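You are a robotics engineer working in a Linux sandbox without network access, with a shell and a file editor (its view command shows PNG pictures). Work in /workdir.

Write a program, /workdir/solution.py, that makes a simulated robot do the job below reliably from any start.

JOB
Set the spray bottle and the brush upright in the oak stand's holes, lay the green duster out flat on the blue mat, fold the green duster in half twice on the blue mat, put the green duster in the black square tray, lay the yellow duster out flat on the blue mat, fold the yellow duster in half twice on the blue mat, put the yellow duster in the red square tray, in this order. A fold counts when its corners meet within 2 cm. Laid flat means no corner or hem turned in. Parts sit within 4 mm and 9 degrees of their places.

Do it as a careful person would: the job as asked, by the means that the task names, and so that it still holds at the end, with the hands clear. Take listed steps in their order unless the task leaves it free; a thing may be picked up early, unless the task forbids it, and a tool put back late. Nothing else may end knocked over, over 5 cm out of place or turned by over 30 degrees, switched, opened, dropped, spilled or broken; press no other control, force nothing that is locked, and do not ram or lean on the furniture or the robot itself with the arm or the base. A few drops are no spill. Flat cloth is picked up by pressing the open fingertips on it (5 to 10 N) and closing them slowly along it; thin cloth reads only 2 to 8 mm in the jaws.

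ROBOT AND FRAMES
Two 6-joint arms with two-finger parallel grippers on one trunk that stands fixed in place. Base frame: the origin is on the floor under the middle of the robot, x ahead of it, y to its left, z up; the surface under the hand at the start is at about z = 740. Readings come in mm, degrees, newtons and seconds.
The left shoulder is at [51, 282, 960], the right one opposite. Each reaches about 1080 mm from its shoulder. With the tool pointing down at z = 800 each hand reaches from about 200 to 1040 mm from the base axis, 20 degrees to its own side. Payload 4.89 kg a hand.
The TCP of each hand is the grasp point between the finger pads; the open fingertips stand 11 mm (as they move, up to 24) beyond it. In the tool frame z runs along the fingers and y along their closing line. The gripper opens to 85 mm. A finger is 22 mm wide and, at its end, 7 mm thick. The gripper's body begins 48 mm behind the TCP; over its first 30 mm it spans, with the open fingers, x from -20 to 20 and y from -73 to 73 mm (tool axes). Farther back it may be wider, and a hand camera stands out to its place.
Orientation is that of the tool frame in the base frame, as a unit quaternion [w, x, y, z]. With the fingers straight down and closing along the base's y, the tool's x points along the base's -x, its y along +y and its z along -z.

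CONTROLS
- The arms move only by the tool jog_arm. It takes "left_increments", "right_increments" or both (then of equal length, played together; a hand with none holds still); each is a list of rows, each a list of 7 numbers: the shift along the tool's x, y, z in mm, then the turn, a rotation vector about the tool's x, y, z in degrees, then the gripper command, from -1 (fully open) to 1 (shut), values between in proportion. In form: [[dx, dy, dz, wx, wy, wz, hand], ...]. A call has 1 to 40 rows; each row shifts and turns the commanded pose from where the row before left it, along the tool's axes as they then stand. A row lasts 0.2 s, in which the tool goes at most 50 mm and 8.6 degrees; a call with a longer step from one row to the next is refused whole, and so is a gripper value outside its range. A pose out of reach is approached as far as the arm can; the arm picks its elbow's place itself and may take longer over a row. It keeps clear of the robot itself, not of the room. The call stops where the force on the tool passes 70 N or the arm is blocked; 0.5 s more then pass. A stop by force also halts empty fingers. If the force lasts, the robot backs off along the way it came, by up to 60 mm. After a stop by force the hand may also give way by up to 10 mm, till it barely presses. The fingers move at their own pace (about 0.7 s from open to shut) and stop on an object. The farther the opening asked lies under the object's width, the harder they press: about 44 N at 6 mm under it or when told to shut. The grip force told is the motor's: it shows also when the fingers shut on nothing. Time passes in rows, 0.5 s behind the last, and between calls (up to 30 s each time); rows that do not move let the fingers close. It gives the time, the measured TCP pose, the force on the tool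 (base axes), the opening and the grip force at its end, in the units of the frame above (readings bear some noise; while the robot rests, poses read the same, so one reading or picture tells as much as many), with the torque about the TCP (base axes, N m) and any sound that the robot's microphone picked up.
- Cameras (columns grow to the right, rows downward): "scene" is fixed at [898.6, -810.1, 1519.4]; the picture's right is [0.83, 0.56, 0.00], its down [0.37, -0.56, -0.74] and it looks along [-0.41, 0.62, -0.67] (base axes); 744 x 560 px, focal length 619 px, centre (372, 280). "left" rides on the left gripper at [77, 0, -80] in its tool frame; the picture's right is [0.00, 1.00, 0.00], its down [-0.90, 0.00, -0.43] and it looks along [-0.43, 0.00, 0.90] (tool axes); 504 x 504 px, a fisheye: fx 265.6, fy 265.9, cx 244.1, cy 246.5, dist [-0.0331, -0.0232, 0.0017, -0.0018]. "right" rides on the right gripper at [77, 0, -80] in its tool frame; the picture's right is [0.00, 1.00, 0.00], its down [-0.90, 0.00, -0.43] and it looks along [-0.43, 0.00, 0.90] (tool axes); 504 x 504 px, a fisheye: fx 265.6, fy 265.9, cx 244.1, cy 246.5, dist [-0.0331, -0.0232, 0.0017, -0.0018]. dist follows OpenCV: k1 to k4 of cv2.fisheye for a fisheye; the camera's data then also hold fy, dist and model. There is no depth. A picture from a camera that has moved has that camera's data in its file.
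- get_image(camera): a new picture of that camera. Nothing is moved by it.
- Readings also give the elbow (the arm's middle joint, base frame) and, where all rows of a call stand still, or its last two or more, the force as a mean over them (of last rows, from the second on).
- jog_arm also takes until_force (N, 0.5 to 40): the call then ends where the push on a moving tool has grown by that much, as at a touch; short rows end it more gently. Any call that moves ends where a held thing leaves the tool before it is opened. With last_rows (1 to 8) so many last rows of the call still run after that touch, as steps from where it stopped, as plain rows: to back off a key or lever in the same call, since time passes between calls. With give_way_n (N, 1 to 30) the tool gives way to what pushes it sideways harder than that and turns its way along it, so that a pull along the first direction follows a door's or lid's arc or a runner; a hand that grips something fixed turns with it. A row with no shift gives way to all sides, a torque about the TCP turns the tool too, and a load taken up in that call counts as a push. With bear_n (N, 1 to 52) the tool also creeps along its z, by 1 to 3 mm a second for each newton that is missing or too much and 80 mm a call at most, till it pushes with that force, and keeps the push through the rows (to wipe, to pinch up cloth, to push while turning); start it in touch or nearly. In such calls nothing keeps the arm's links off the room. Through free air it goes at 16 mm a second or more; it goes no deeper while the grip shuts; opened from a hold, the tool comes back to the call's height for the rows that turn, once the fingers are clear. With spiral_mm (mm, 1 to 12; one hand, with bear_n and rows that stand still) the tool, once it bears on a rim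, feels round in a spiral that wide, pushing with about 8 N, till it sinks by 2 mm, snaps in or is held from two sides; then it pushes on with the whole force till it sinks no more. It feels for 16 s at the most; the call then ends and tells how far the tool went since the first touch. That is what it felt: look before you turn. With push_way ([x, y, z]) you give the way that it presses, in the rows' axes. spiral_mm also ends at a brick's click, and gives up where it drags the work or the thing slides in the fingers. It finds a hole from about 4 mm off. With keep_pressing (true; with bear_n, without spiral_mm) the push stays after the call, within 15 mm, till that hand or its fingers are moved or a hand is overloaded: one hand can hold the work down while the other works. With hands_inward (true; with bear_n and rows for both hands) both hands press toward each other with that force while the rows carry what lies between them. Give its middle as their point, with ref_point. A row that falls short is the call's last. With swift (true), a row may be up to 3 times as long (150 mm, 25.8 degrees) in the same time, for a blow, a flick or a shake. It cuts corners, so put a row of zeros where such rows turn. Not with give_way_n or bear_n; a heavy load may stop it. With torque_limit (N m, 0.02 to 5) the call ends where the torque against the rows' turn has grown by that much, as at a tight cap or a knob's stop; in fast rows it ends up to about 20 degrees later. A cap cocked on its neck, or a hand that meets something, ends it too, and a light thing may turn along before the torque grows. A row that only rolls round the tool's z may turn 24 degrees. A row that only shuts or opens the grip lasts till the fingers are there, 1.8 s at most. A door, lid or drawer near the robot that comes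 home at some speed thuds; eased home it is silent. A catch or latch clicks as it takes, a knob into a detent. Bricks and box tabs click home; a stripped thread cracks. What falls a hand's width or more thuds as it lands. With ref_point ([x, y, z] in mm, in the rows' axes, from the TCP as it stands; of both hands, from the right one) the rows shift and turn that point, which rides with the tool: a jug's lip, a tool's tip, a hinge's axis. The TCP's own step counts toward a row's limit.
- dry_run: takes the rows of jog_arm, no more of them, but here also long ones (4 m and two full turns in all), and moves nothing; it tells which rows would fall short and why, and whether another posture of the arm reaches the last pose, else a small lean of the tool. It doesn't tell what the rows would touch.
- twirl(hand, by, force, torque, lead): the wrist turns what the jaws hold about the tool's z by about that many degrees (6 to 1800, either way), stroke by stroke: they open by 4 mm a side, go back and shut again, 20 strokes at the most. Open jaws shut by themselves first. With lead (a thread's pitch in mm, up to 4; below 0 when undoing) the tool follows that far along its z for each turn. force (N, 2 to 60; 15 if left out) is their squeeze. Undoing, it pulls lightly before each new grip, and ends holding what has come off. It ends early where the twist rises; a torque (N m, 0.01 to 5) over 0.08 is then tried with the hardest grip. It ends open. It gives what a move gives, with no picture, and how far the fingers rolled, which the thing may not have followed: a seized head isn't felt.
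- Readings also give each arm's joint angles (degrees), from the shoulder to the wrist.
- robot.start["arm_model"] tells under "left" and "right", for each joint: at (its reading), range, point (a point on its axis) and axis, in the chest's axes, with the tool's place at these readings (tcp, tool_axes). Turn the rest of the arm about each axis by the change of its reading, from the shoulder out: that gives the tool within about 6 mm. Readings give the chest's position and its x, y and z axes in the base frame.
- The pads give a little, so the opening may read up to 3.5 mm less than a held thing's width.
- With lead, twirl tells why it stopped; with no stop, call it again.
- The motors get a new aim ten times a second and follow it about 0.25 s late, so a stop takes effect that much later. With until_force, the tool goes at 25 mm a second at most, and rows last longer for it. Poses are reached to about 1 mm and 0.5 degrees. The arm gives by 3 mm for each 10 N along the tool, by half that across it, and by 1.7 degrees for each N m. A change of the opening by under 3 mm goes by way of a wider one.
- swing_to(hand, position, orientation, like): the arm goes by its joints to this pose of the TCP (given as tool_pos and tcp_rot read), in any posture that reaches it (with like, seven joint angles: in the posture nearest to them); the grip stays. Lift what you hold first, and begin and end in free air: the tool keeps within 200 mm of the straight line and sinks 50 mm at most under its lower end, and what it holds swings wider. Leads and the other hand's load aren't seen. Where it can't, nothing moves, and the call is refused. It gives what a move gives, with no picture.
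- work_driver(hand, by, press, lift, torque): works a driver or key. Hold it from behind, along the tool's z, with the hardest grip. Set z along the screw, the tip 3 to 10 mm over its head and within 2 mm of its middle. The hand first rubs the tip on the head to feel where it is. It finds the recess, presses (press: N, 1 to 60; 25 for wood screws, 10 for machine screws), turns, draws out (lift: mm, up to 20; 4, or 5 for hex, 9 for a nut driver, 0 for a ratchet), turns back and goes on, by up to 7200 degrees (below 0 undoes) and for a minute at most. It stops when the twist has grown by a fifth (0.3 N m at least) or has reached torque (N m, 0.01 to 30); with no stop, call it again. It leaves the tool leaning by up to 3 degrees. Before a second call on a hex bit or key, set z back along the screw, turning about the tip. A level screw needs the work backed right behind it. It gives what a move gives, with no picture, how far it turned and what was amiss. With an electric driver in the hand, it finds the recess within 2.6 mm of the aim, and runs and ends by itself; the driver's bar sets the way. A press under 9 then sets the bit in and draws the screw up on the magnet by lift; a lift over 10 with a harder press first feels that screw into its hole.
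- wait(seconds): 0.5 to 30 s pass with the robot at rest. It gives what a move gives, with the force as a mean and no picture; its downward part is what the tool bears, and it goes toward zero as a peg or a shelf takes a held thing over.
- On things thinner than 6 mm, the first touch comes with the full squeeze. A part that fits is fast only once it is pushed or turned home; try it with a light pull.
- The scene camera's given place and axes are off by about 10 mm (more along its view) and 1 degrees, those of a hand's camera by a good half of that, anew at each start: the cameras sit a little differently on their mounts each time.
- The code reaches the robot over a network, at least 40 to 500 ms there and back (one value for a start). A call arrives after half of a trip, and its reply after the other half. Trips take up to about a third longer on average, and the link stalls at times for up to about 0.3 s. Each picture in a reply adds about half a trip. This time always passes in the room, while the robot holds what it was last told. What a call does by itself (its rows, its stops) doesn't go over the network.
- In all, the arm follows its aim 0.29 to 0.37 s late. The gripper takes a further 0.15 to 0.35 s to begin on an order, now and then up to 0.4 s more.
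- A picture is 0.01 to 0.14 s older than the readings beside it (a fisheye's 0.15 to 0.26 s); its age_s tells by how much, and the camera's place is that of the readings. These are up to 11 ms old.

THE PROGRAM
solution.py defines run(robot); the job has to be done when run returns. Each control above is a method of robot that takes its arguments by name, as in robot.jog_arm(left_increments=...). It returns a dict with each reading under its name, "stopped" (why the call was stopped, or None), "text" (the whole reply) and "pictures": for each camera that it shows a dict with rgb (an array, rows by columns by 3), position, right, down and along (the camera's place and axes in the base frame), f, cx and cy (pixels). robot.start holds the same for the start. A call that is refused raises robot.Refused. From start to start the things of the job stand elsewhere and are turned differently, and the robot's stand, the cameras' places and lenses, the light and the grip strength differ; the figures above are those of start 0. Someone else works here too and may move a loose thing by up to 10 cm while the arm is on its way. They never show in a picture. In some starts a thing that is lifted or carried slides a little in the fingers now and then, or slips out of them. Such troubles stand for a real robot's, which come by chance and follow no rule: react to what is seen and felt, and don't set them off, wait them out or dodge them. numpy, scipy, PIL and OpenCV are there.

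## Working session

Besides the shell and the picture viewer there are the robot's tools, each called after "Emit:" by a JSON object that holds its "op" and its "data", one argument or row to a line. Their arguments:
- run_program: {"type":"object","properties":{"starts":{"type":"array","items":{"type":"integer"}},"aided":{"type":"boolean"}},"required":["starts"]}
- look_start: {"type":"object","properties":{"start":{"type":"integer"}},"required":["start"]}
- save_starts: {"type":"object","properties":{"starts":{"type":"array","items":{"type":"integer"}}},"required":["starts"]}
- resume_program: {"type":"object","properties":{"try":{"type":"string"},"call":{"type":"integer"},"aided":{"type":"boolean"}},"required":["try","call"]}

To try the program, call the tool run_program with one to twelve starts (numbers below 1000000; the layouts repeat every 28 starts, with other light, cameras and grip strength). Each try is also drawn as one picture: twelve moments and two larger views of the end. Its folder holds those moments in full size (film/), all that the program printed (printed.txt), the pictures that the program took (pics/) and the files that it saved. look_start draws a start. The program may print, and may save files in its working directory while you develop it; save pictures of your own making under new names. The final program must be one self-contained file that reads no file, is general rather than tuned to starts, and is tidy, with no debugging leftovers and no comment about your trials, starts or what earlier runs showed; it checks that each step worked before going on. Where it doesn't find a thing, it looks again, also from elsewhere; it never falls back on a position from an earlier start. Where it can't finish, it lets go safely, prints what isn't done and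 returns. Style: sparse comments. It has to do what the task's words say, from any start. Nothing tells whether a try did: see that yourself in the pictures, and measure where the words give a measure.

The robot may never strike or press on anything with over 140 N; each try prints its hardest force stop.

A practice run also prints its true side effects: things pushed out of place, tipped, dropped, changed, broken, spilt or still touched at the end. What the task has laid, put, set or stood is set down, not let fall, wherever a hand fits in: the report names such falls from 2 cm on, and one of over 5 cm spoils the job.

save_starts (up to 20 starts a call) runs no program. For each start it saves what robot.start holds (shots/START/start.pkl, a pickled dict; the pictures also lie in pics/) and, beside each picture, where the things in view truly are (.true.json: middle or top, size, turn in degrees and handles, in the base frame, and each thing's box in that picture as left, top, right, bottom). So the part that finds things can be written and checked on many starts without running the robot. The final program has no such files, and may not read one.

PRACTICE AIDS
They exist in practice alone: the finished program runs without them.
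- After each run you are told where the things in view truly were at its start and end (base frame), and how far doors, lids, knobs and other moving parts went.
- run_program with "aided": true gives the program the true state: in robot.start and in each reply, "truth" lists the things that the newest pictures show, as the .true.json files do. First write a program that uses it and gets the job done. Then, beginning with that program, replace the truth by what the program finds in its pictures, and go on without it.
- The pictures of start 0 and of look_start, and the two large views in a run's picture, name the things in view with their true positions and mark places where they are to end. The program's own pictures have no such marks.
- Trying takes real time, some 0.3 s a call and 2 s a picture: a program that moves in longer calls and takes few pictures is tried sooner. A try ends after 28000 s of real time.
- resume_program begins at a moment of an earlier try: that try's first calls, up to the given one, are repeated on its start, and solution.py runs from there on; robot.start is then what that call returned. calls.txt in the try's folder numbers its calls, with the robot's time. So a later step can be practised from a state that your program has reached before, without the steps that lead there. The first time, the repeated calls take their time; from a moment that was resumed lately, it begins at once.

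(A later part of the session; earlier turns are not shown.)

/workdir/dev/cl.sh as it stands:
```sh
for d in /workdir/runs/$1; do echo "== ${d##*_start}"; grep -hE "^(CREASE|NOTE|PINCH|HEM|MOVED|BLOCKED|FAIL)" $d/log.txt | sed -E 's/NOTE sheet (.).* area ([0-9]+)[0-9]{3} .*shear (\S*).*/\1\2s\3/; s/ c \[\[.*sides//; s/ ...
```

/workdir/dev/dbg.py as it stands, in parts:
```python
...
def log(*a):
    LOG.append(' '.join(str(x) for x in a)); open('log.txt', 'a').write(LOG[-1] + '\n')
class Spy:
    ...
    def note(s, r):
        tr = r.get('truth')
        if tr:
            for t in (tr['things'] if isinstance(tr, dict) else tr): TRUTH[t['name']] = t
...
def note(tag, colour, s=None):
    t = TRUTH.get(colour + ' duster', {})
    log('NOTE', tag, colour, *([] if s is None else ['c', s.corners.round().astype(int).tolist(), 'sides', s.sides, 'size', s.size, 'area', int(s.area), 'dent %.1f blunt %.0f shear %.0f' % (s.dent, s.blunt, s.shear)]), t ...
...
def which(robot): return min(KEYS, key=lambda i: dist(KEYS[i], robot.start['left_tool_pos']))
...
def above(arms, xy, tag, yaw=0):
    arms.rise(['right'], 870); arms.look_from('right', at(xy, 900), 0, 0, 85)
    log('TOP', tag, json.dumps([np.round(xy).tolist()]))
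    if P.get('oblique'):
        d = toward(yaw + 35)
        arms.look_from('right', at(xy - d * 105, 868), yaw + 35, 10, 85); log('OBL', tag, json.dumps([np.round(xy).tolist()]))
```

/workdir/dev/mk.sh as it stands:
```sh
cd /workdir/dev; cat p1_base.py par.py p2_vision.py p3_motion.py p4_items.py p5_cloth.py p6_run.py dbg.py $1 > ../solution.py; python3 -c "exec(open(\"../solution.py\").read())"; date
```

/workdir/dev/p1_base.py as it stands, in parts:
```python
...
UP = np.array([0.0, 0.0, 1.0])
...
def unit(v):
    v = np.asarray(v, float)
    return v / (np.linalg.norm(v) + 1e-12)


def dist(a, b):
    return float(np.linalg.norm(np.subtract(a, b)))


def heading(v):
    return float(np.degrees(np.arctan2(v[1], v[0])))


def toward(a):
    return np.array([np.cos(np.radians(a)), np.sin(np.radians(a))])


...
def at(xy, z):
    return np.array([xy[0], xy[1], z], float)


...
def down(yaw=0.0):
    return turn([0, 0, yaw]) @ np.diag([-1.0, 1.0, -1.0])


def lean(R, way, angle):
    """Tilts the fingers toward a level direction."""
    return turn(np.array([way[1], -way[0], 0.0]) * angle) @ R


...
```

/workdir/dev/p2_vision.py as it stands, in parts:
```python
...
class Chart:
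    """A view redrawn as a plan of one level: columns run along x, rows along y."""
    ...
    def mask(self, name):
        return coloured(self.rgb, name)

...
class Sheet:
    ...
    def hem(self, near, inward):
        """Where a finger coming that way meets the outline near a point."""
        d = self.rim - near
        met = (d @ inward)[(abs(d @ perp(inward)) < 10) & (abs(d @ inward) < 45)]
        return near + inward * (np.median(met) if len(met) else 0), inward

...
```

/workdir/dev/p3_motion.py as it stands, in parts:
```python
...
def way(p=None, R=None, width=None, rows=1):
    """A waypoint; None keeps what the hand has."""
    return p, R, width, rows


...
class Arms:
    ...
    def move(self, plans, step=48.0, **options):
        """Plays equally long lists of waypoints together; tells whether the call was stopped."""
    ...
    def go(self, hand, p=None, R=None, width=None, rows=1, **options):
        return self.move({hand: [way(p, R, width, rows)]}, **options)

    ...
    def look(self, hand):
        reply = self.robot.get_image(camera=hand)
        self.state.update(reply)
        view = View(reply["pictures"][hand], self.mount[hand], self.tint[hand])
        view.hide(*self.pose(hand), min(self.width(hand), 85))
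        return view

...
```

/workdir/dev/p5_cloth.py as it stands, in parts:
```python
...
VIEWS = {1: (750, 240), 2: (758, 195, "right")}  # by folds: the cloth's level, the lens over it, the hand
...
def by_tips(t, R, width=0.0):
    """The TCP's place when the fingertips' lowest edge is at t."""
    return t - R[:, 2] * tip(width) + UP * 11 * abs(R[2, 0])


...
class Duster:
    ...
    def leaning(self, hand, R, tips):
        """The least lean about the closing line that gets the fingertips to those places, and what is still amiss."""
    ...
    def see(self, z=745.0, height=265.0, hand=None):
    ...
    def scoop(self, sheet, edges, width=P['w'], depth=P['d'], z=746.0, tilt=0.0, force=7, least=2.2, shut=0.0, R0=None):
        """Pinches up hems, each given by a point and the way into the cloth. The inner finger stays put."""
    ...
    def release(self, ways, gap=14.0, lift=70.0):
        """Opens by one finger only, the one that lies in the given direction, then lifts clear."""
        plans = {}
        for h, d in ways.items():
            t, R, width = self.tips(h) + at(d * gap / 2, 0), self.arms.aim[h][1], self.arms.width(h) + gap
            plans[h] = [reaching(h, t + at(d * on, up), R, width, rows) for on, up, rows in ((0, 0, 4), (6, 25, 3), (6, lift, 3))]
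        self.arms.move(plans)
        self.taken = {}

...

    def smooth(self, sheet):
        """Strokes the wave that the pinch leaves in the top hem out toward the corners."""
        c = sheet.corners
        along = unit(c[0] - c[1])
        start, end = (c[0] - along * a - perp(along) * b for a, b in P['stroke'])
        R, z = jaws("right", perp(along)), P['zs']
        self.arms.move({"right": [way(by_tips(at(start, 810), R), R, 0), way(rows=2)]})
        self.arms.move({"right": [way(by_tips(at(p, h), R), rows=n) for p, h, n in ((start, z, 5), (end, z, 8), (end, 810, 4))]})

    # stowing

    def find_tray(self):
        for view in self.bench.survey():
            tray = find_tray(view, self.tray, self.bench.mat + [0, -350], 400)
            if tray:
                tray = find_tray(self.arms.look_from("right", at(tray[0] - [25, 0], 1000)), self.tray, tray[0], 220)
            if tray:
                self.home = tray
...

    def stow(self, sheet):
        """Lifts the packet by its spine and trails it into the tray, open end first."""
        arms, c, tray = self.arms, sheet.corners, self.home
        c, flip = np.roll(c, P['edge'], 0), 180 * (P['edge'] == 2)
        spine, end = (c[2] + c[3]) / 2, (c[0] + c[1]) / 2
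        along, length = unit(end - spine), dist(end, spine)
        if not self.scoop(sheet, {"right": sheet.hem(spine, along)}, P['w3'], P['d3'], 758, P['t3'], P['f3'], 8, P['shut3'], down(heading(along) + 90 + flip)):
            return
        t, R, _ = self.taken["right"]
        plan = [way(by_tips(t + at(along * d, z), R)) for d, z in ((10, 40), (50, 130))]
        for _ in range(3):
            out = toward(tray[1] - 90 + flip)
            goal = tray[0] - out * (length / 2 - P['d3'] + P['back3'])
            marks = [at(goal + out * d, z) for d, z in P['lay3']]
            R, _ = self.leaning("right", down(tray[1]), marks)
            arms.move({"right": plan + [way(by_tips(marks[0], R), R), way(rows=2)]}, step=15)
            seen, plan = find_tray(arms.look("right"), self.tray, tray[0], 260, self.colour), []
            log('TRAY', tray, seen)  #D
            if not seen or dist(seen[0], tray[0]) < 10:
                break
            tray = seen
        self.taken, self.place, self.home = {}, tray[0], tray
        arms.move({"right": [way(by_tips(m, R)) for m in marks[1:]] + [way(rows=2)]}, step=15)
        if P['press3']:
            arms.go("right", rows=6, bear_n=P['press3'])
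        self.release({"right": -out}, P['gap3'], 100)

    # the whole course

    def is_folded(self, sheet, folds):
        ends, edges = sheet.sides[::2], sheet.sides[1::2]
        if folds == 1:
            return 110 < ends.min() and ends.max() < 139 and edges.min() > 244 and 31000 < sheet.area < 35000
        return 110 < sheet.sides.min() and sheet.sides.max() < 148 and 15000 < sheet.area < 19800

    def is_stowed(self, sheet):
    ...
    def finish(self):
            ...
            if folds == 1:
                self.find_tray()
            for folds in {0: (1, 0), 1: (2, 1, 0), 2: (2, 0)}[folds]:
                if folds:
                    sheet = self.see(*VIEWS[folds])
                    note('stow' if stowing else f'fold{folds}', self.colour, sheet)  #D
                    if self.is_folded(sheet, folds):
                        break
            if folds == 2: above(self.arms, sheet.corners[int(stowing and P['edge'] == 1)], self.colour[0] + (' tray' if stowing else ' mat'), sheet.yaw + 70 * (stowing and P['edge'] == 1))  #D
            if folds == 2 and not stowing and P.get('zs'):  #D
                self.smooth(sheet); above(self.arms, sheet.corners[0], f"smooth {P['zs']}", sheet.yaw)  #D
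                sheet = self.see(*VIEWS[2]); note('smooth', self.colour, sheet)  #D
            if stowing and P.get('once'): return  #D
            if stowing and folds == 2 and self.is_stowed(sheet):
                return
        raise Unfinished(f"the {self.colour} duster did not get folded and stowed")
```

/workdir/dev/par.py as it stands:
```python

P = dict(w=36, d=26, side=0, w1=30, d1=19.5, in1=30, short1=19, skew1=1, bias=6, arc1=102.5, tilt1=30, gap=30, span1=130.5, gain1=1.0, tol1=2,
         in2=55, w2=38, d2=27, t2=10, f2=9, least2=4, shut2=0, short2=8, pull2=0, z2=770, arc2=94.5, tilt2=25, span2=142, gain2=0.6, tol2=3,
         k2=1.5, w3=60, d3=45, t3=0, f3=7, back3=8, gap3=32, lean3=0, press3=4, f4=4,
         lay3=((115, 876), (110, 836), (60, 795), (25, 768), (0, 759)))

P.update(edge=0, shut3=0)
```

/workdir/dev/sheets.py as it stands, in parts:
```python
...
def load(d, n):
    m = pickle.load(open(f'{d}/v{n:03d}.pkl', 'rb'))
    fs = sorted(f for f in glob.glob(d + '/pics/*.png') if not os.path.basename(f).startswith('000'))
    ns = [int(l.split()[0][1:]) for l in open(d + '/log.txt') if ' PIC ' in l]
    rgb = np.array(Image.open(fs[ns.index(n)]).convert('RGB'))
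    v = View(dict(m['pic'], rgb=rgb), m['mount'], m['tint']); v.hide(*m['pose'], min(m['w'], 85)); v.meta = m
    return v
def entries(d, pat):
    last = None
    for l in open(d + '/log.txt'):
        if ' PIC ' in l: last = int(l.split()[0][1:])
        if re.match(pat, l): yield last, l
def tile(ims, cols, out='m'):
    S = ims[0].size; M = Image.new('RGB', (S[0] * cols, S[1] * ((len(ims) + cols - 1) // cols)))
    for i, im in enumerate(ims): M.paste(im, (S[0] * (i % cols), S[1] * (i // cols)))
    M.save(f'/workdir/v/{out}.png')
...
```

View /workdir/v/m.png

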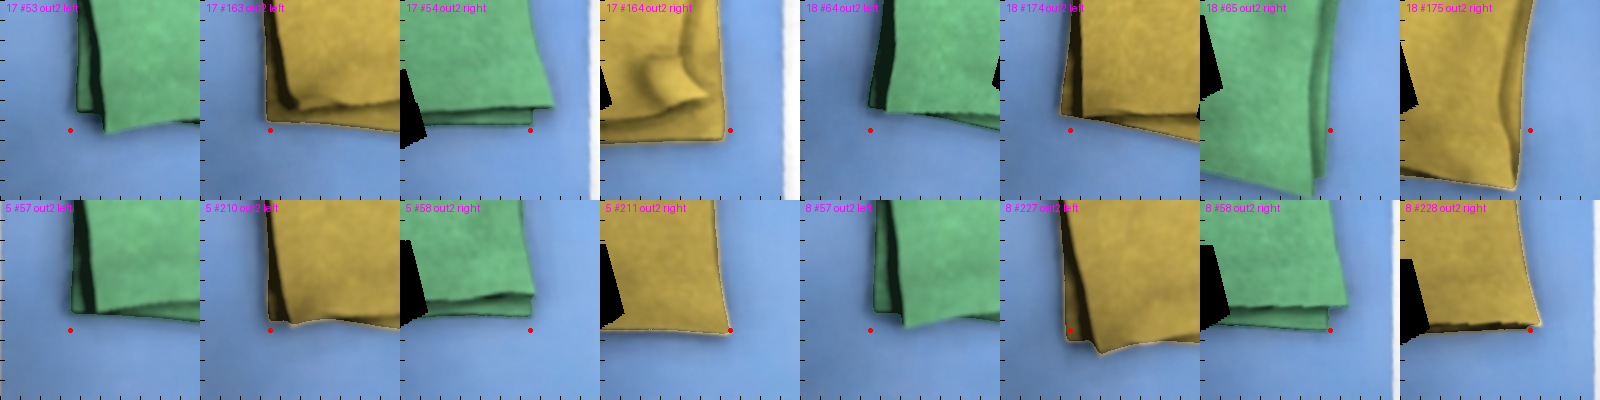

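```bash
cd /workdir; ls shots | head -3; f=$(ls shots/*/*/*left*.true.json shots/*/*left*.true.json 2>/dev/null | head -1); echo $f; python3 -c "
import json,sys
d=json.load(open('$f'))
for t in (d['things'] if isinstance(d,dict) else d):
    if 'duster' in t['name']: print(t)
"; ls runs/031_start17 | grep -v pkl | head -20; python3 -c "import mujoco" 2>&1 | tail -1
```

```text
0
1
10
shots/0/pics/000_left.true.json
{'name': 'green duster', 'centre': [512.0, 360.0, 751.0], 'corners': [[629.0, 251.0, 743.0], [593.0, 498.0, 743.0], [402.0, 473.0, 743.0], [433.0, 222.0, 743.0]], 'top_z': 777.0, 'box': [218, 116, 390, 256]}
{'name': 'duster tray black', 'top': [513.0, -275.0, 744.0], 'size': [164.0, 164.0], 'yaw': -26.0}
{'name': 'yellow duster', 'centre': [791.0, 385.0, 753.0], 'corners': [[875.0, 251.0, 744.0], [883.0, 507.0, 744.0], [703.0, 517.0, 744.0], [712.0, 264.0, 743.0]], 'top_z': 778.0, 'box': [239, 288, 375, 358]}
{'name': 'duster tray red', 'top': [757.0, -238.0, 744.0], 'size': [164.0, 164.0], 'yaw': -95.0}
calls.txt
err.txt
film
film.png
log.txt
pics
printed.txt
solution.py
```

```bash
cd /workdir/runs; grep -l "corners" */log.txt */printed.txt 2>/dev/null | tail -5; grep -h "corners" */log.txt */printed.txt 2>/dev/null | tail -8 | cut -c1-300; python3 - <<'E'
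import glob,pickle
n=0
for f in sorted(glob.glob('/workdir/runs/*/v*.pkl'))[::-1]:
    m=pickle.load(open(f,'rb'))
    t=m.get('truth',{}).get('green duster')
    if t and 'stow' in m.get('where','')+'' or t and 'fold_second' in m.get('where',''):
        print(f,m['where'],t); n+=1
        if n>5: break
E
```

```text
003_start0/printed.txt
[{"name": "oak stand", "centre": [600.0, -470.0, 756.0], "size": [110.0, 60.0, 32.0], "yaw": 178.0, "tilt": 0, "foot_top_z": [740.0, 772.0]}, {"name": "spray bottle", "centre": [474.0, -480.0, 790.0], "size": [32.0, 32.0, 100.0], "yaw": -56.0, "tilt": 0, "foot_top_z": [740.0, 840.0]}, {"name": "dust
/workdir/runs/026_start7/v302.pkl stow:1050 {'name': 'green duster', 'centre': [697.0, -254.0, 761.0], 'corners': [[767.0, -221.0, 755.0], [613.0, -195.0, 750.0], [603.0, -298.0, 767.0], [775.0, -285.0, 769.0]], 'top_z': 791.0}
/workdir/runs/026_start7/v297.pkl scoop:795<stow:1040 {'name': 'green duster', 'centre': [697.0, -254.0, 761.0], 'corners': [[767.0, -221.0, 755.0], [613.0, -195.0, 750.0], [603.0, -298.0, 767.0], [775.0, -285.0, 769.0]], 'top_z': 791.0}
/workdir/runs/026_start7/v276.pkl stow:1050 {'name': 'green duster', 'centre': [697.0, -254.0, 761.0], 'corners': [[767.0, -221.0, 755.0], [613.0, -195.0, 750.0], [603.0, -298.0, 767.0], [775.0, -285.0, 769.0]], 'top_z': 791.0}
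/workdir/runs/026_start7/v270.pkl scoop:795<stow:1040 {'name': 'green duster', 'centre': [697.0, -254.0, 762.0], 'corners': [[767.0, -221.0, 755.0], [613.0, -195.0, 750.0], [603.0, -298.0, 767.0], [775.0, -285.0, 770.0]], 'top_z': 791.0}
/workdir/runs/026_start7/v249.pkl stow:1050 {'name': 'green duster', 'centre': [697.0, -254.0, 762.0], 'corners': [[767.0, -221.0, 755.0], [613.0, -195.0, 750.0], [603.0, -298.0, 767.0], [775.0, -285.0, 770.0]], 'top_z': 791.0}
/workdir/runs/026_start7/v242.pkl scoop:795<stow:1040 {'name': 'green duster', 'centre': [697.0, -254.0, 762.0], 'corners': [[767.0, -221.0, 755.0], [613.0, -195.0, 750.0], [603.0, -298.0, 767.0], [775.0, -285.0, 770.0]], 'top_z': 791.0}
```

```bash
cd /workdir/dev; cp p5_cloth.py old4_p5.py; python3 - <<'E'
s=open('p5_cloth.py').read()
a=s.index('    def smooth(self, sheet):'); b=s.index('    # stowing')
s=s[:a]+s[b:]
a=s.index('    def stow(self, sheet):'); b=s.index('    # the whole course')
s=s[:a]+'''    def stow(self, sheet):
        """Lifts the packet by its spine and trails it into the tray, open end first."""
        arms, c, tray = self.arms, sheet.corners, self.home
        spine, end = (c[2] + c[3]) / 2, (c[0] + c[1]) / 2
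        along, length = unit(end - spine), dist(end, spine)
        if not self.scoop(sheet, {"right": sheet.hem(spine, along)}, P['w3'], P['d3'], 758, P['t3'], P['f3'], 8, P['shut3'], down(heading(along) + 90)):
            return
        t, R, _ = self.taken["right"]
        tilts = [lean(R, -along, a * P['lean3']) for a in (0.4, 1)]
        plan = [way(by_tips(t + at(along * d, z), Q), Q) for (d, z), Q in zip(((10, 40), (50, 130)), tilts)]
        for _ in range(3):
            out = toward(tray[1] - 90)
            goal = tray[0] - out * (length / 2 - P['d3'] + P['back3'])
            marks = [at(goal + out * d, z) for d, z in P['lay3']]
            R, _ = self.leaning("right", down(tray[1]), marks)
            tilts = [lean(R, -out, a * P['lean3']) for a in (1, 1, 1, 0.5, 0)]
            path = [way(by_tips(m, Q), Q) for m, Q in zip(marks, tilts)]
            arms.move({"right": plan + path[:1] + [way(rows=2)]}, step=15)
            seen, plan = find_tray(arms.look("right"), self.tray, tray[0], 260, self.colour), []
            log('TRAY', tray, seen)  #D
            if not seen or dist(seen[0], tray[0]) < 10:
                break
            tray = seen
        self.taken, self.place, self.home = {}, tray[0], tray
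        arms.move({"right": path[1:] + [way(rows=2)]}, step=15)
        if P['press3']:
            arms.go("right", rows=6, bear_n=P['press3'])
        self.release({"right": -out}, P['gap3'], 100)

'''+s[b:]
s=s.replace("""            if folds == 2: above(self.arms, sheet.corners[int(stowing and P['edge'] == 1)], self.colour[0] + (' tray' if stowing else ' mat'), sheet.yaw + 70 * (stowing and P['edge'] == 1))  #D
            if folds == 2 and not stowing and P.get('zs'):  #D
                self.smooth(sheet); above(self.arms, sheet.corners[0], f"smooth {P['zs']}", sheet.yaw)  #D
                sheet = self.see(*VIEWS[2]); note('smooth', self.colour, sheet)  #D
""","""            if folds == 2 and P.get('oblique'): above(self.arms, sheet.corners[0], self.colour[0] + (' tray' if stowing else ' mat'), sheet.yaw)  #D
""")
s=s.replace("""for on, up, rows in ((0, 0, 4), (6, 25, 3), (6, lift, 3))]
""","""for on, up, rows in ((0, 0, 4), (6, 25, 3), (6, lift, 3))]
            plans[h].append(way(plans[h][-1][0] + UP * 30, width=85, rows=4))
""")
open('p5_cloth.py','w').write(s)
E
sed -i "s/^P.update(edge=0, shut3=0)/P.update(shut3=0, bias=8, span2=144, short2=10, pull2=3)/" par.py
cat > m_x.py <<'E'

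def setup(robot):
    P.update(skip=1, once=1, oblique=1)
    P.update({1: {}, 3: {}, 6: {}, 9: dict(lean3=35), 10: dict(lean3=35), 12: dict(lean3=35)}[which(robot)])
E
sh mk.sh m_x.py
```

```text
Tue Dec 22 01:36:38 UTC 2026
```

Emit:
{"op": "run_program", "data": {
  "starts": [1,3,6,9,10,12]
}}

```text
start 1: the program ran to its end; ended at 726 s after 343 calls; force stops 0; side effects: none; picture: runs/032_start1/film.png
truly, at the start (base frame, mm): oak stand middle [843.0, -395.0, 756.0], turned -157.0 degrees; spray bottle middle [712.0, -357.0, 790.0], turned 68.0 degrees; dusting brush middle [867.0, -310.0, 780.0], turned -89.0 degrees; green duster middle [713.0, 480.0, 751.0]; blue mat top [835.0, 95.0, 742.0], turned -90.0 degrees; duster tray black top [724.0, -200.0, 744.0], turned -100.0 degrees; yellow duster middle [1002.0, 448.0, 753.0]; duster tray red top [944.0, -188.0, 744.0], turned -87.0 degrees; square tray middle [724.0, -200.0, 750.0], turned -100.0 degrees; square tray middle [944.0, -188.0, 750.0], turned -87.0 degrees
truly, at the end (base frame, mm): oak stand middle [843.0, -395.0, 756.0], turned -157.0 degrees; spray bottle middle [712.0, -357.0, 790.0], turned 68.0 degrees; dusting brush middle [867.0, -310.0, 780.0], turned -89.0 degrees; green duster middle [727.0, -199.0, 757.0]; blue mat top [835.0, 95.0, 742.0], turned -90.0 degrees; duster tray black top [724.0, -199.0, 744.0], turned -100.0 degrees; yellow duster middle [948.0, -192.0, 758.0]; duster tray red top [943.0, -188.0, 744.0], turned -87.0 degrees

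start 3: the program ran to its end; ended at 458 s after 228 calls; force stops 0; side effects: none; picture: runs/032_start3/film.png
truly, at the start (base frame, mm): oak stand middle [765.0, -453.0, 756.0], turned 174.0 degrees; spray bottle middle [628.0, -413.0, 790.0], turned 136.0 degrees; dusting brush middle [762.0, -379.0, 780.0], turned -47.0 degrees; green duster middle [672.0, 395.0, 751.0]; blue mat top [785.0, 45.0, 742.0], turned -90.0 degrees; duster tray black top [679.0, -232.0, 744.0], turned -89.0 degrees; yellow duster middle [955.0, 356.0, 753.0]; duster tray red top [915.0, -266.0, 744.0], turned -104.0 degrees; square tray middle [679.0, -232.0, 750.0], turned -89.0 degrees; square tray middle [915.0, -266.0, 750.0], turned -104.0 degrees
truly, at the end (base frame, mm): oak stand middle [765.0, -453.0, 756.0], turned 174.0 degrees; spray bottle middle [628.0, -413.0, 790.0], turned 136.0 degrees; dusting brush middle [762.0, -379.0, 780.0], turned -47.0 degrees; green duster middle [683.0, -230.0, 758.0]; blue mat top [785.0, 45.0, 742.0], turned -90.0 degrees; duster tray black top [679.0, -232.0, 744.0], turned -89.0 degrees; yellow duster middle [913.0, -269.0, 758.0]; duster tray red top [915.0, -266.0, 744.0], turned -104.0 degrees

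start 6: the program ran to its end; ended at 457 s after 234 calls; force stops 0; side effects: none; picture: runs/032_start6/film.png
truly, at the start (base frame, mm): oak stand middle [776.0, -469.0, 756.0], turned 163.0 degrees; spray bottle middle [504.0, -462.0, 790.0], turned 164.0 degrees; dusting brush middle [564.0, -474.0, 780.0], turned -70.0 degrees; green duster middle [582.0, 394.0, 751.0]; blue mat top [685.0, 45.0, 742.0], turned -90.0 degrees; duster tray black top [573.0, -279.0, 744.0], turned -89.0 degrees; yellow duster middle [832.0, 382.0, 753.0]; duster tray red top [779.0, -281.0, 744.0], turned -81.0 degrees; square tray middle [573.0, -279.0, 750.0], turned -89.0 degrees; square tray middle [779.0, -281.0, 750.0], turned -81.0 degrees
truly, at the end (base frame, mm): oak stand middle [776.0, -469.0, 756.0], turned 163.0 degrees; spray bottle middle [504.0, -462.0, 790.0], turned 164.0 degrees; dusting brush middle [564.0, -474.0, 780.0], turned -70.0 degrees; green duster middle [571.0, -283.0, 757.0]; blue mat top [685.0, 45.0, 742.0], turned -90.0 degrees; duster tray black top [573.0, -279.0, 744.0], turned -89.0 degrees; yellow duster middle [780.0, -271.0, 758.0]; duster tray red top [779.0, -281.0, 744.0], turned -81.0 degrees; square tray middle [573.0, -279.0, 750.0], turned -89.0 degrees

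start 9: the program ran to its end; ended at 394 s after 218 calls; force stops 0; side effects: none; picture: runs/032_start9/film.png
truly, at the start (base frame, mm): oak stand middle [811.0, -435.0, 756.0], turned 173.0 degrees; spray bottle middle [578.0, -366.0, 790.0], turned -91.0 degrees; dusting brush middle [705.0, -374.0, 780.0], turned 44.0 degrees; green duster middle [680.0, 421.0, 751.0]; blue mat top [785.0, 45.0, 742.0], turned -90.0 degrees; duster tray black top [671.0, -231.0, 744.0], turned -92.0 degrees; yellow duster middle [936.0, 352.0, 753.0]; duster tray red top [885.0, -261.0, 744.0], turned -85.0 degrees; square tray middle [671.0, -231.0, 750.0], turned -92.0 degrees; square tray middle [885.0, -261.0, 750.0], turned -85.0 degrees
truly, at the end (base frame, mm): oak stand middle [811.0, -435.0, 756.0], turned 173.0 degrees; spray bottle middle [578.0, -366.0, 790.0], turned -91.0 degrees; dusting brush middle [705.0, -374.0, 780.0], turned 44.0 degrees; green duster middle [673.0, -232.0, 757.0]; blue mat top [785.0, 45.0, 742.0], turned -90.0 degrees; duster tray black top [671.0, -231.0, 744.0], turned -92.0 degrees; yellow duster middle [890.0, -265.0, 757.0]; duster tray red top [885.0, -261.0, 744.0], turned -85.0 degrees

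start 10: the program ran to its end; ended at 210 s after 110 calls; force stops 0; side effects: polish green on the floor; picture: runs/032_start10/film.png
truly, at the start (base frame, mm): oak stand middle [687.0, -433.0, 756.0], turned -69.0 degrees; spray bottle middle [936.0, -482.0, 790.0], turned -53.0 degrees; dusting brush middle [867.0, -495.0, 780.0], turned 107.0 degrees; green duster middle [659.0, 361.0, 751.0]; blue mat top [785.0, 45.0, 742.0], turned -90.0 degrees; duster tray black top [654.0, -237.0, 744.0], turned -93.0 degrees; yellow duster middle [937.0, 402.0, 753.0]; duster tray red top [863.0, -284.0, 744.0], turned -78.0 degrees; square tray middle [654.0, -237.0, 750.0], turned -93.0 degrees; square tray middle [863.0, -284.0, 750.0], turned -78.0 degrees
truly, at the end (base frame, mm): oak stand middle [687.0, -433.0, 756.0], turned -69.0 degrees; spray bottle middle [936.0, -482.0, 790.0], turned -53.0 degrees; dusting brush middle [867.0, -495.0, 780.0], turned 107.0 degrees; green duster middle [457.0, -228.0, 14.0]; blue mat top [785.0, 45.0, 742.0], turned -90.0 degrees; duster tray black top [654.0, -237.0, 744.0], turned -93.0 degrees; yellow duster middle [937.0, 402.0, 753.0]; duster tray red top [863.0, -284.0, 744.0], turned -78.0 degrees
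Stopped: the green duster was not found. Not done: set the spray bottle in the stand; set the brush in the stand; lay out and fold the green duster and put it in the black tray; lay out and fold the yellow duster and put it in the red tray.

start 12: the program ran to its end; ended at 242 s after 116 calls; force stops 0; side effects: polish green on the floor; picture: runs/032_start12/film.png
truly, at the start (base frame, mm): oak stand middle [897.0, -408.0, 756.0], turned 159.0 degrees; spray bottle middle [737.0, -453.0, 790.0], turned -26.0 degrees; dusting brush middle [661.0, -470.0, 780.0], turned 59.0 degrees; green duster middle [615.0, 381.0, 751.0]; blue mat top [735.0, 45.0, 742.0], turned -90.0 degrees; duster tray black top [616.0, -261.0, 744.0], turned -87.0 degrees; yellow duster middle [874.0, 402.0, 753.0]; duster tray red top [870.0, -240.0, 744.0], turned -78.0 degrees
truly, at the end (base frame, mm): oak stand middle [897.0, -408.0, 756.0], turned 159.0 degrees; spray bottle middle [737.0, -453.0, 790.0], turned -26.0 degrees; dusting brush middle [661.0, -470.0, 780.0], turned 59.0 degrees; green duster middle [347.0, -280.0, 16.0]; blue mat top [735.0, 45.0, 742.0], turned -90.0 degrees; duster tray black top [616.0, -261.0, 744.0], turned -87.0 degrees; yellow duster middle [874.0, 402.0, 753.0]; duster tray red top [870.0, -240.0, 744.0], turned -78.0 degrees; square tray middle [616.0, -261.0, 750.0], turned -87.0 degrees
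Stopped: the green duster was not found. Not done: set the spray bottle in the stand; set the brush in the stand; lay out and fold the green duster and put it in the black tray; lay out and fold the yellow duster and put it in the red tray.
```

```bash
cd /workdir/dev; sh cl.sh '032*' '^h'; echo; for s in 10 12; do grep -E "stow|release|park|PINCH|TRAY" ../runs/032_start$s/log.txt | grep -v PIC | tail -n 22 | grep -A12 -m1 "bear_n" | cut -c1-230; echo; done
```

```text
== 1
g49s-2|p[4.2,5.2]|g66s-3|p[3.8,3.6]|e0.0 [-11 3] [1.5 -6.5]|e-2.5 [-8 2] [6.5 -7.5]|fold1 [253 252 253 257] A641 |g66s-3|p[3.9,3.9]|e0.0 [-8 2] [1.6 -5.8]|e-2.1 [-7 3] [4.3 -6.3]|fold1 [120 269 116 274] A337 |p[6.5]|e0.0 [-4] [-4.5]|e-2.7 [-2] [-4.3]|e-4.4 [3] [-8.3]|e-6.9 [9] [-12.5]|e-9.9 [26] [-21.7]|fold2 [116 259 126 246] A306 |fold1 [121 266 123 263] A332 |p[6.4]|e0.0 [-1] [-9]|e-5.4 [-1] [-6.5]|e-8.0 [3] [-8.3]|e-10.5 [8] [-10]|e-12.9 [18] [-15]|fold2 [116 260 125 246] A307 |fold1 [120 269 131 258] A333 |p[4.6]|e0.0 [0] [-5.2]|e-3.1 [0] [-4.2]|e-4.8 [0] [-4.2]|e-6.0 [0] [-3.2]|fold2 [122 142 128 136] A178 |p[10.8] stow [126 140 127 133] A181 
y46s-12|p[5.7]|y61s-0|p[4.3,5.7]|y63s-8|p[5.5,3.6]|y65s6|p[5.8,5.8]|y66s-7|p[4.7,4.1]|e0.0 [-3 -3] [-0.6 -3]|fold1 [124 270 129 257] A332 |p[5.8]|e0.0 [-3] [2.9]|fold2 [126 139 130 130] A175 |p[12.6] stow [131 134 128 132] A174 
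== 10
g49s-3|p[6.3,6.3]|g66s-3|p[6.9,6.1]|e0.0 [-7 -6] [1.5 0.5]|fold1 [119 265 126 257] A328 |p[6.8]|e0.0 [-1] [0.2]|fold2 [129 133 132 129] A172 |p[11.5]|FAIL the duster was not found|== 12
g48s-2|p[4.3,6.1]|g65s-2|p[4.2,4.7]|e0.0 [-7 -5] [2.5 0.4]|fold1 [117 267 121 263] A329 |p[6.8]|e0.0 [2] [1.4]|fold2 [128 134 132 127] A171 |p[12.4]|FAIL the duster was not found|== 3
g49s-2|p[4.0,4.6]|g66s-1|p[4.2,4.5]|e0.0 [-8 -1] [0.4 -1.4]|fold1 [121 267 124 264] A332 |p[7.9]|e0.0 [-2] [-1.7]|fold2 [126 135 131 129] A173 |p[14.2] stow [127 139 126 134] A182 
y45s-12|p[3.9]|y63s-0|p[3.6,3.6]|y65s-4|p[6.3,4.4]|e0.0 [3 -2] [9.5 4.4]|e7.0 [3 -2] [4.5 1.4]|e8.9 [2 0] [4.5 -inf]|fold1 [243 247 248 250] A625 |y65s-4|p[4.2,3.0]|e0.0 [4 0] [6.5 3.1]|e4.8 [2 0] [1.5 1.1]|fold1 [122 268 128 253] A324 |p[7.9]|e0.0 [-2] [1]|fold2 [128 130 132 126] A168 |p[12.5] stow [128 133 121 131] A172 
== 6
g49s-3|p[5.4,6.0]|g65s-3|p[4.5,5.5]|e0.0 [-5 -7] [1.5 -0.5]|fold1 [121 265 130 257] A328 |p[6.6]|e0.0 [2] [-1.2]|fold2 [128 132 132 127] A171 |p[9.3] stow [130 136 130 124] A183 
y45s-9|MOVED|y45s-8|p[4.0,5.4]|y56s8|p[5.3,5.8]|y65s4|p[3.1,3.9]|y65s-6|p[5.2,4.2]|e0.0 [-3 -5] [1.5 -1.8]|fold1 [123 269 128 257] A329 |p[6.8]|e0.0 [-2] [5.8]|e3.5 [-2] [1.2]|fold2 [128 132 132 129] A171 |p[12.8] stow [125 135 128 124] A169 
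== 9
g49s-3|p[3.8,4.1]|g66s-1|p[3.2,3.7]|e0.0 [-7 -4] [-0.5 -4.5]|e-2.5 [-7 -3] [3.3 -4.4]|fold1 [119 268 124 260] A331 |p[5.1]|e0.0 [-8] [-6.4]|e-3.9 [-6] [-2.4]|fold2 [125 135 132 132] A176 |p[8.9] stow [116 139 126 139] A188 
y45s-12|p[3.9]|y62s-3|p[4.5,6.4]|y64s-8|p[4.0,4.1]|e0.0 [-1 1] [-1.1 5.8]|e2.3 [-1 2] [-0.6 6.2]|e4.2 [-1 2] [-2.1 5.2]|fold1 [119 265 126 246] A321 |p[6.2]|e0.0 [2] [2.4]|fold2 [130 135 132 121] A175 |p[11.1] stow [123 139 130 129] A183 

#85 t=161.9 scoop:916<stow:1149<finish:1194 {'bear_n': 7} | r [662.6, 19.8, 772.3] F[-1.1, 1.0, 5.3] w61.2  
#86 t=164.5 scoop:917<stow:1149<finish:1194 {'bear_n': 7} | r [661.8, -8.2, 777.1] F[0.3, 0.8, 8.9] w11.5  
PINCH [11.5]
#87 t=171.2 stow:1161<finish:1194  | r [648.3, -336.1, 891.2] F[0.2, -0.8, 0.2] w9.9  
TRAY (array([ 654.6, -235.4]), np.float64(-2.720989067035134)) (array([ 460.9, -251.4]), np.float64(-0.0026861433029523596))
#89 t=175.4 stow:1161<finish:1194  | r [459.4, -352.3, 893.9] F[0.3, -0.3, -1.0] w9.9  
TRAY (array([ 460.9, -251.4]), np.float64(-0.0026861433029523596)) None
#91 t=180.0 stow:1168<finish:1194  | r [459.3, -221.6, 783.0] F[0.5, -0.3, -0.5] w9.9  
#92 t=181.9 stow:1170<finish:1194 {'bear_n': 4} | r [459.4, -221.8, 775.4] F[-0.6, -0.5, -0.7] w9.9  
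#93 t=185.4 release:933<stow:1171<finish:1194  | r [459.2, -200.2, 905.1] F[-0.1, -0.3, -0.1] w85.2  
#110 t=210.1 park:525<withdraw:1223  | r [399.1, -521.2, 999.3] F[-1.0, 0.6, 0.1] w85.2  

#89 t=183.8 scoop:916<stow:1149<finish:1194 {'bear_n': 7} | r [632.8, 13.8, 772.6] F[-0.4, 0.8, 4.1] w60.6  
#90 t=186.7 scoop:917<stow:1149<finish:1194 {'bear_n': 7} | r [633.2, -13.8, 777.4] F[-0.2, 0.4, 9.2] w12.4  
PINCH [12.4]
#91 t=193.9 stow:1161<finish:1194  | r [620.5, -362.7, 891.2] F[0.5, 0.0, -0.6] w10.7  
TRAY (array([ 615.9, -260.8]), np.float64(3.3498960654913077)) (array([ 413.5, -279.4]), np.float64(-0.00418267259966143))
#93 t=198.7 stow:1161<finish:1194  | r [413.1, -380.3, 893.0] F[0.7, -0.8, -0.1] w10.7  
TRAY (array([ 413.5, -279.4]), np.float64(-0.00418267259966143)) (array([ 340.6, -287.9]), np.float64(-2.9087882325273355))
#95 t=201.9 stow:1161<finish:1194  | r [334.5, -388.2, 892.7] F[-0.1, -0.1, 0.1] w10.7  
TRAY (array([ 340.6, -287.9]), np.float64(-2.9087882325273355)) (array([ 383.2, -149.6]), np.float64(1.052061191404448))
#97 t=206.9 stow:1168<finish:1194  | r [341.0, -258.4, 782.5] F[-0.9, 0.1, -0.9] w10.4  
#98 t=209.2 stow:1170<finish:1194 {'bear_n': 4} | r [340.2, -258.6, 775.2] F[-0.3, -0.5, -0.4] w10.4  
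#99 t=212.9 release:933<stow:1171<finish:1194  | r [341.2, -236.9, 905.5] F[-0.3, 0.4, -0.1] w84.9  
#116 t=242.0 park:525<withdraw:1223  | r [399.1, -520.6, 999.2] F[0.7, -0.7, 0.5] w84.9  
```

View /workdir/runs/032_start10/film.png

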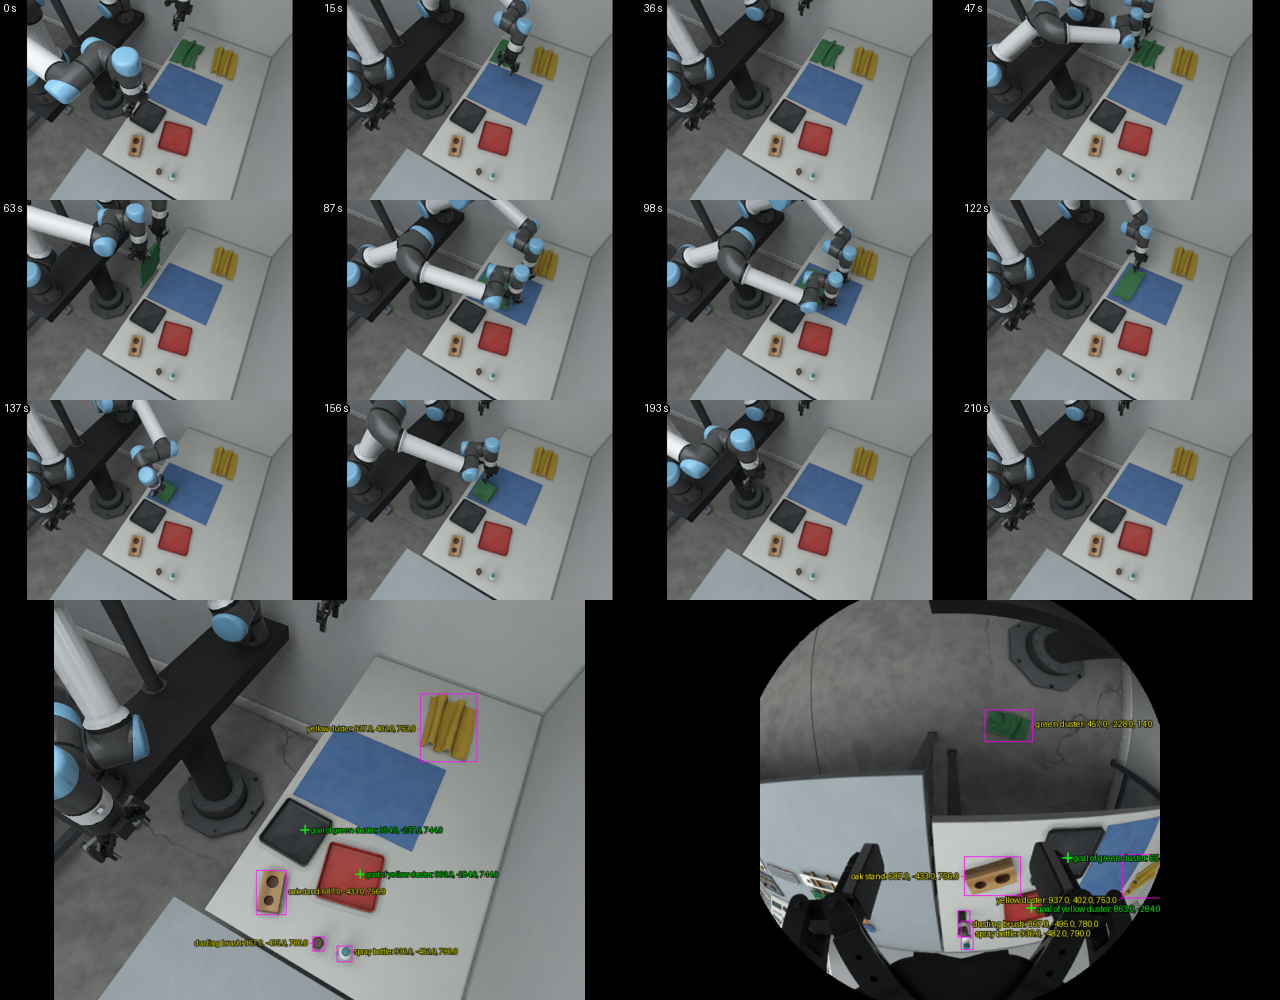

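```bash
cd /workdir/dev; python3 obl.py '032*' 8
```

```text
(no output)
```

View /workdir/v/m.png

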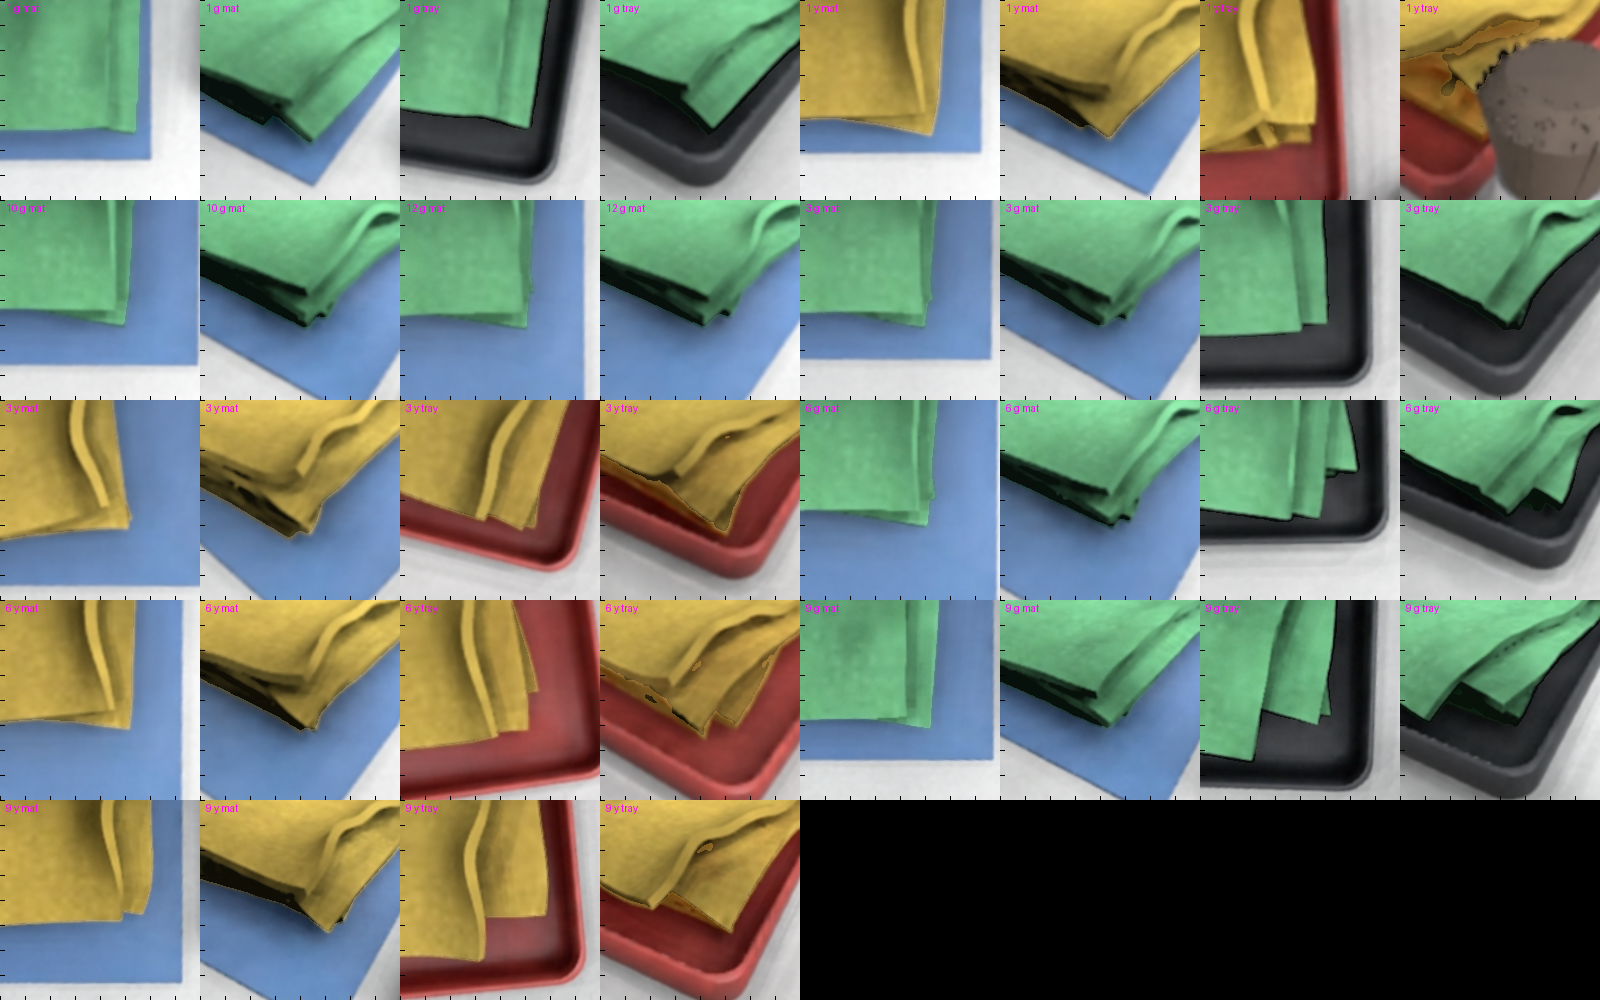

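```bash
cd /workdir/dev; cat > t_edge.py <<'E'
from sheets import *
ims=[]; done=set()
for d in sorted(glob.glob('/workdir/runs/0[23]*'))[::-1]:
    s=int(d.split('start')[1])
    if s in done or not os.path.exists(d+'/log.txt'): continue
    e=list(entries(d,'NOTE fold2 green'))
    if not e: continue
    n,l=e[-1]
    try: v=load(d,n); c=np.array(eval(re.search(r' c (\[\[.*?\]\])', l).group(1)))
    except Exception as x: continue
    done.add(s)
    m=(c[0]+c[3])/2
    ch=Chart(v,m-[20,0],110,740)
    val=np.median(ch.rgb.min(2)[60:160],0); blue=ch.mask('blue')[:,:].mean(0)
    g=np.diff(cv2.GaussianBlur(val[None].astype(np.float32),(0,0),1)[0]); i=np.argmax(g[:120]*(ch.seen[110,:120]&ch.seen[110,np.maximum(np.arange(120)-6,0)]))
    j=np.argmax(blue>0.1)
    print(s,'edge',round(ch.origin[0]+i+.5),'mat',round(ch.origin[0]+j),'hem',round(m[0]),'floor %.2f table %.2f'%(val[i-8],val[i+8]))
    im=Image.fromarray(np.uint8(np.clip(ch.rgb*230,0,255))[:200,:200].transpose(1,0,2)[::-1,::-1].copy()); ImageDraw.Draw(im).text((3,3),str(s),fill=(255,0,255)); ims.append(im)
tile(ims[:16],8)
E
python3 t_edge.py
```

```text
9 edge 546 mat 576 hem 594 floor 0.00 table 0.87
6 edge 446 mat 476 hem 515 floor 0.34 table 0.92
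3 edge 547 mat 576 hem 594 floor 0.33 table 0.89
12 edge 497 mat 526 hem 568 floor 0.22 table 0.89
10 edge 546 mat 576 hem 595 floor 0.40 table 0.93
1 edge 596 mat 626 hem 639 floor 0.60 table 0.93
8 edge 447 mat 476 hem 522 floor 0.00 table 0.92
5 edge 456 mat 476 hem 524 floor 0.78 table 0.90
18 edge 396 mat 426 hem 453 floor 0.28 table 0.91
17 edge 446 mat 476 hem 519 floor 0.36 table 0.95
26 edge 446 mat 475 hem 514 floor 0.32 table 0.88
25 edge 396 mat 426 hem 468 floor 0.00 table 0.91
14 edge 397 mat 426 hem 466 floor 0.20 table 0.89
0 edge 398 mat 426 hem 466 floor 0.00 table 0.91
4 edge 447 mat 474 hem 514 floor 0.00 table 0.91
24 edge 446 mat 476 hem 520 floor 0.29 table 0.88
2 edge 446 mat 475 hem 514 floor 0.35 table 0.94
16 edge 447 mat 476 hem 524 floor 0.32 table 0.99
36 edge 446 mat 475 hem 515 floor 0.33 table 0.91
35 edge 547 mat 576 hem 598 floor 0.50 table 0.92
33 edge 448 mat 476 hem 520 floor 0.00 table 0.90
32 edge 464 mat 476 hem 520 floor 0.92 table 0.89
30 edge 447 mat 476 hem 520 floor 0.35 table 0.93
29 edge 596 mat 625 hem 633 floor 0.56 table 0.92
7 edge 546 mat 576 hem 596 floor 0.39 table 0.92
19 edge 396 mat 425 hem 468 floor 0.13 table 0.90
23 edge 596 mat 626 hem 641 floor 0.57 table 0.88
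13 edge 596 mat 626 hem 642 floor 0.57 table 0.90
```

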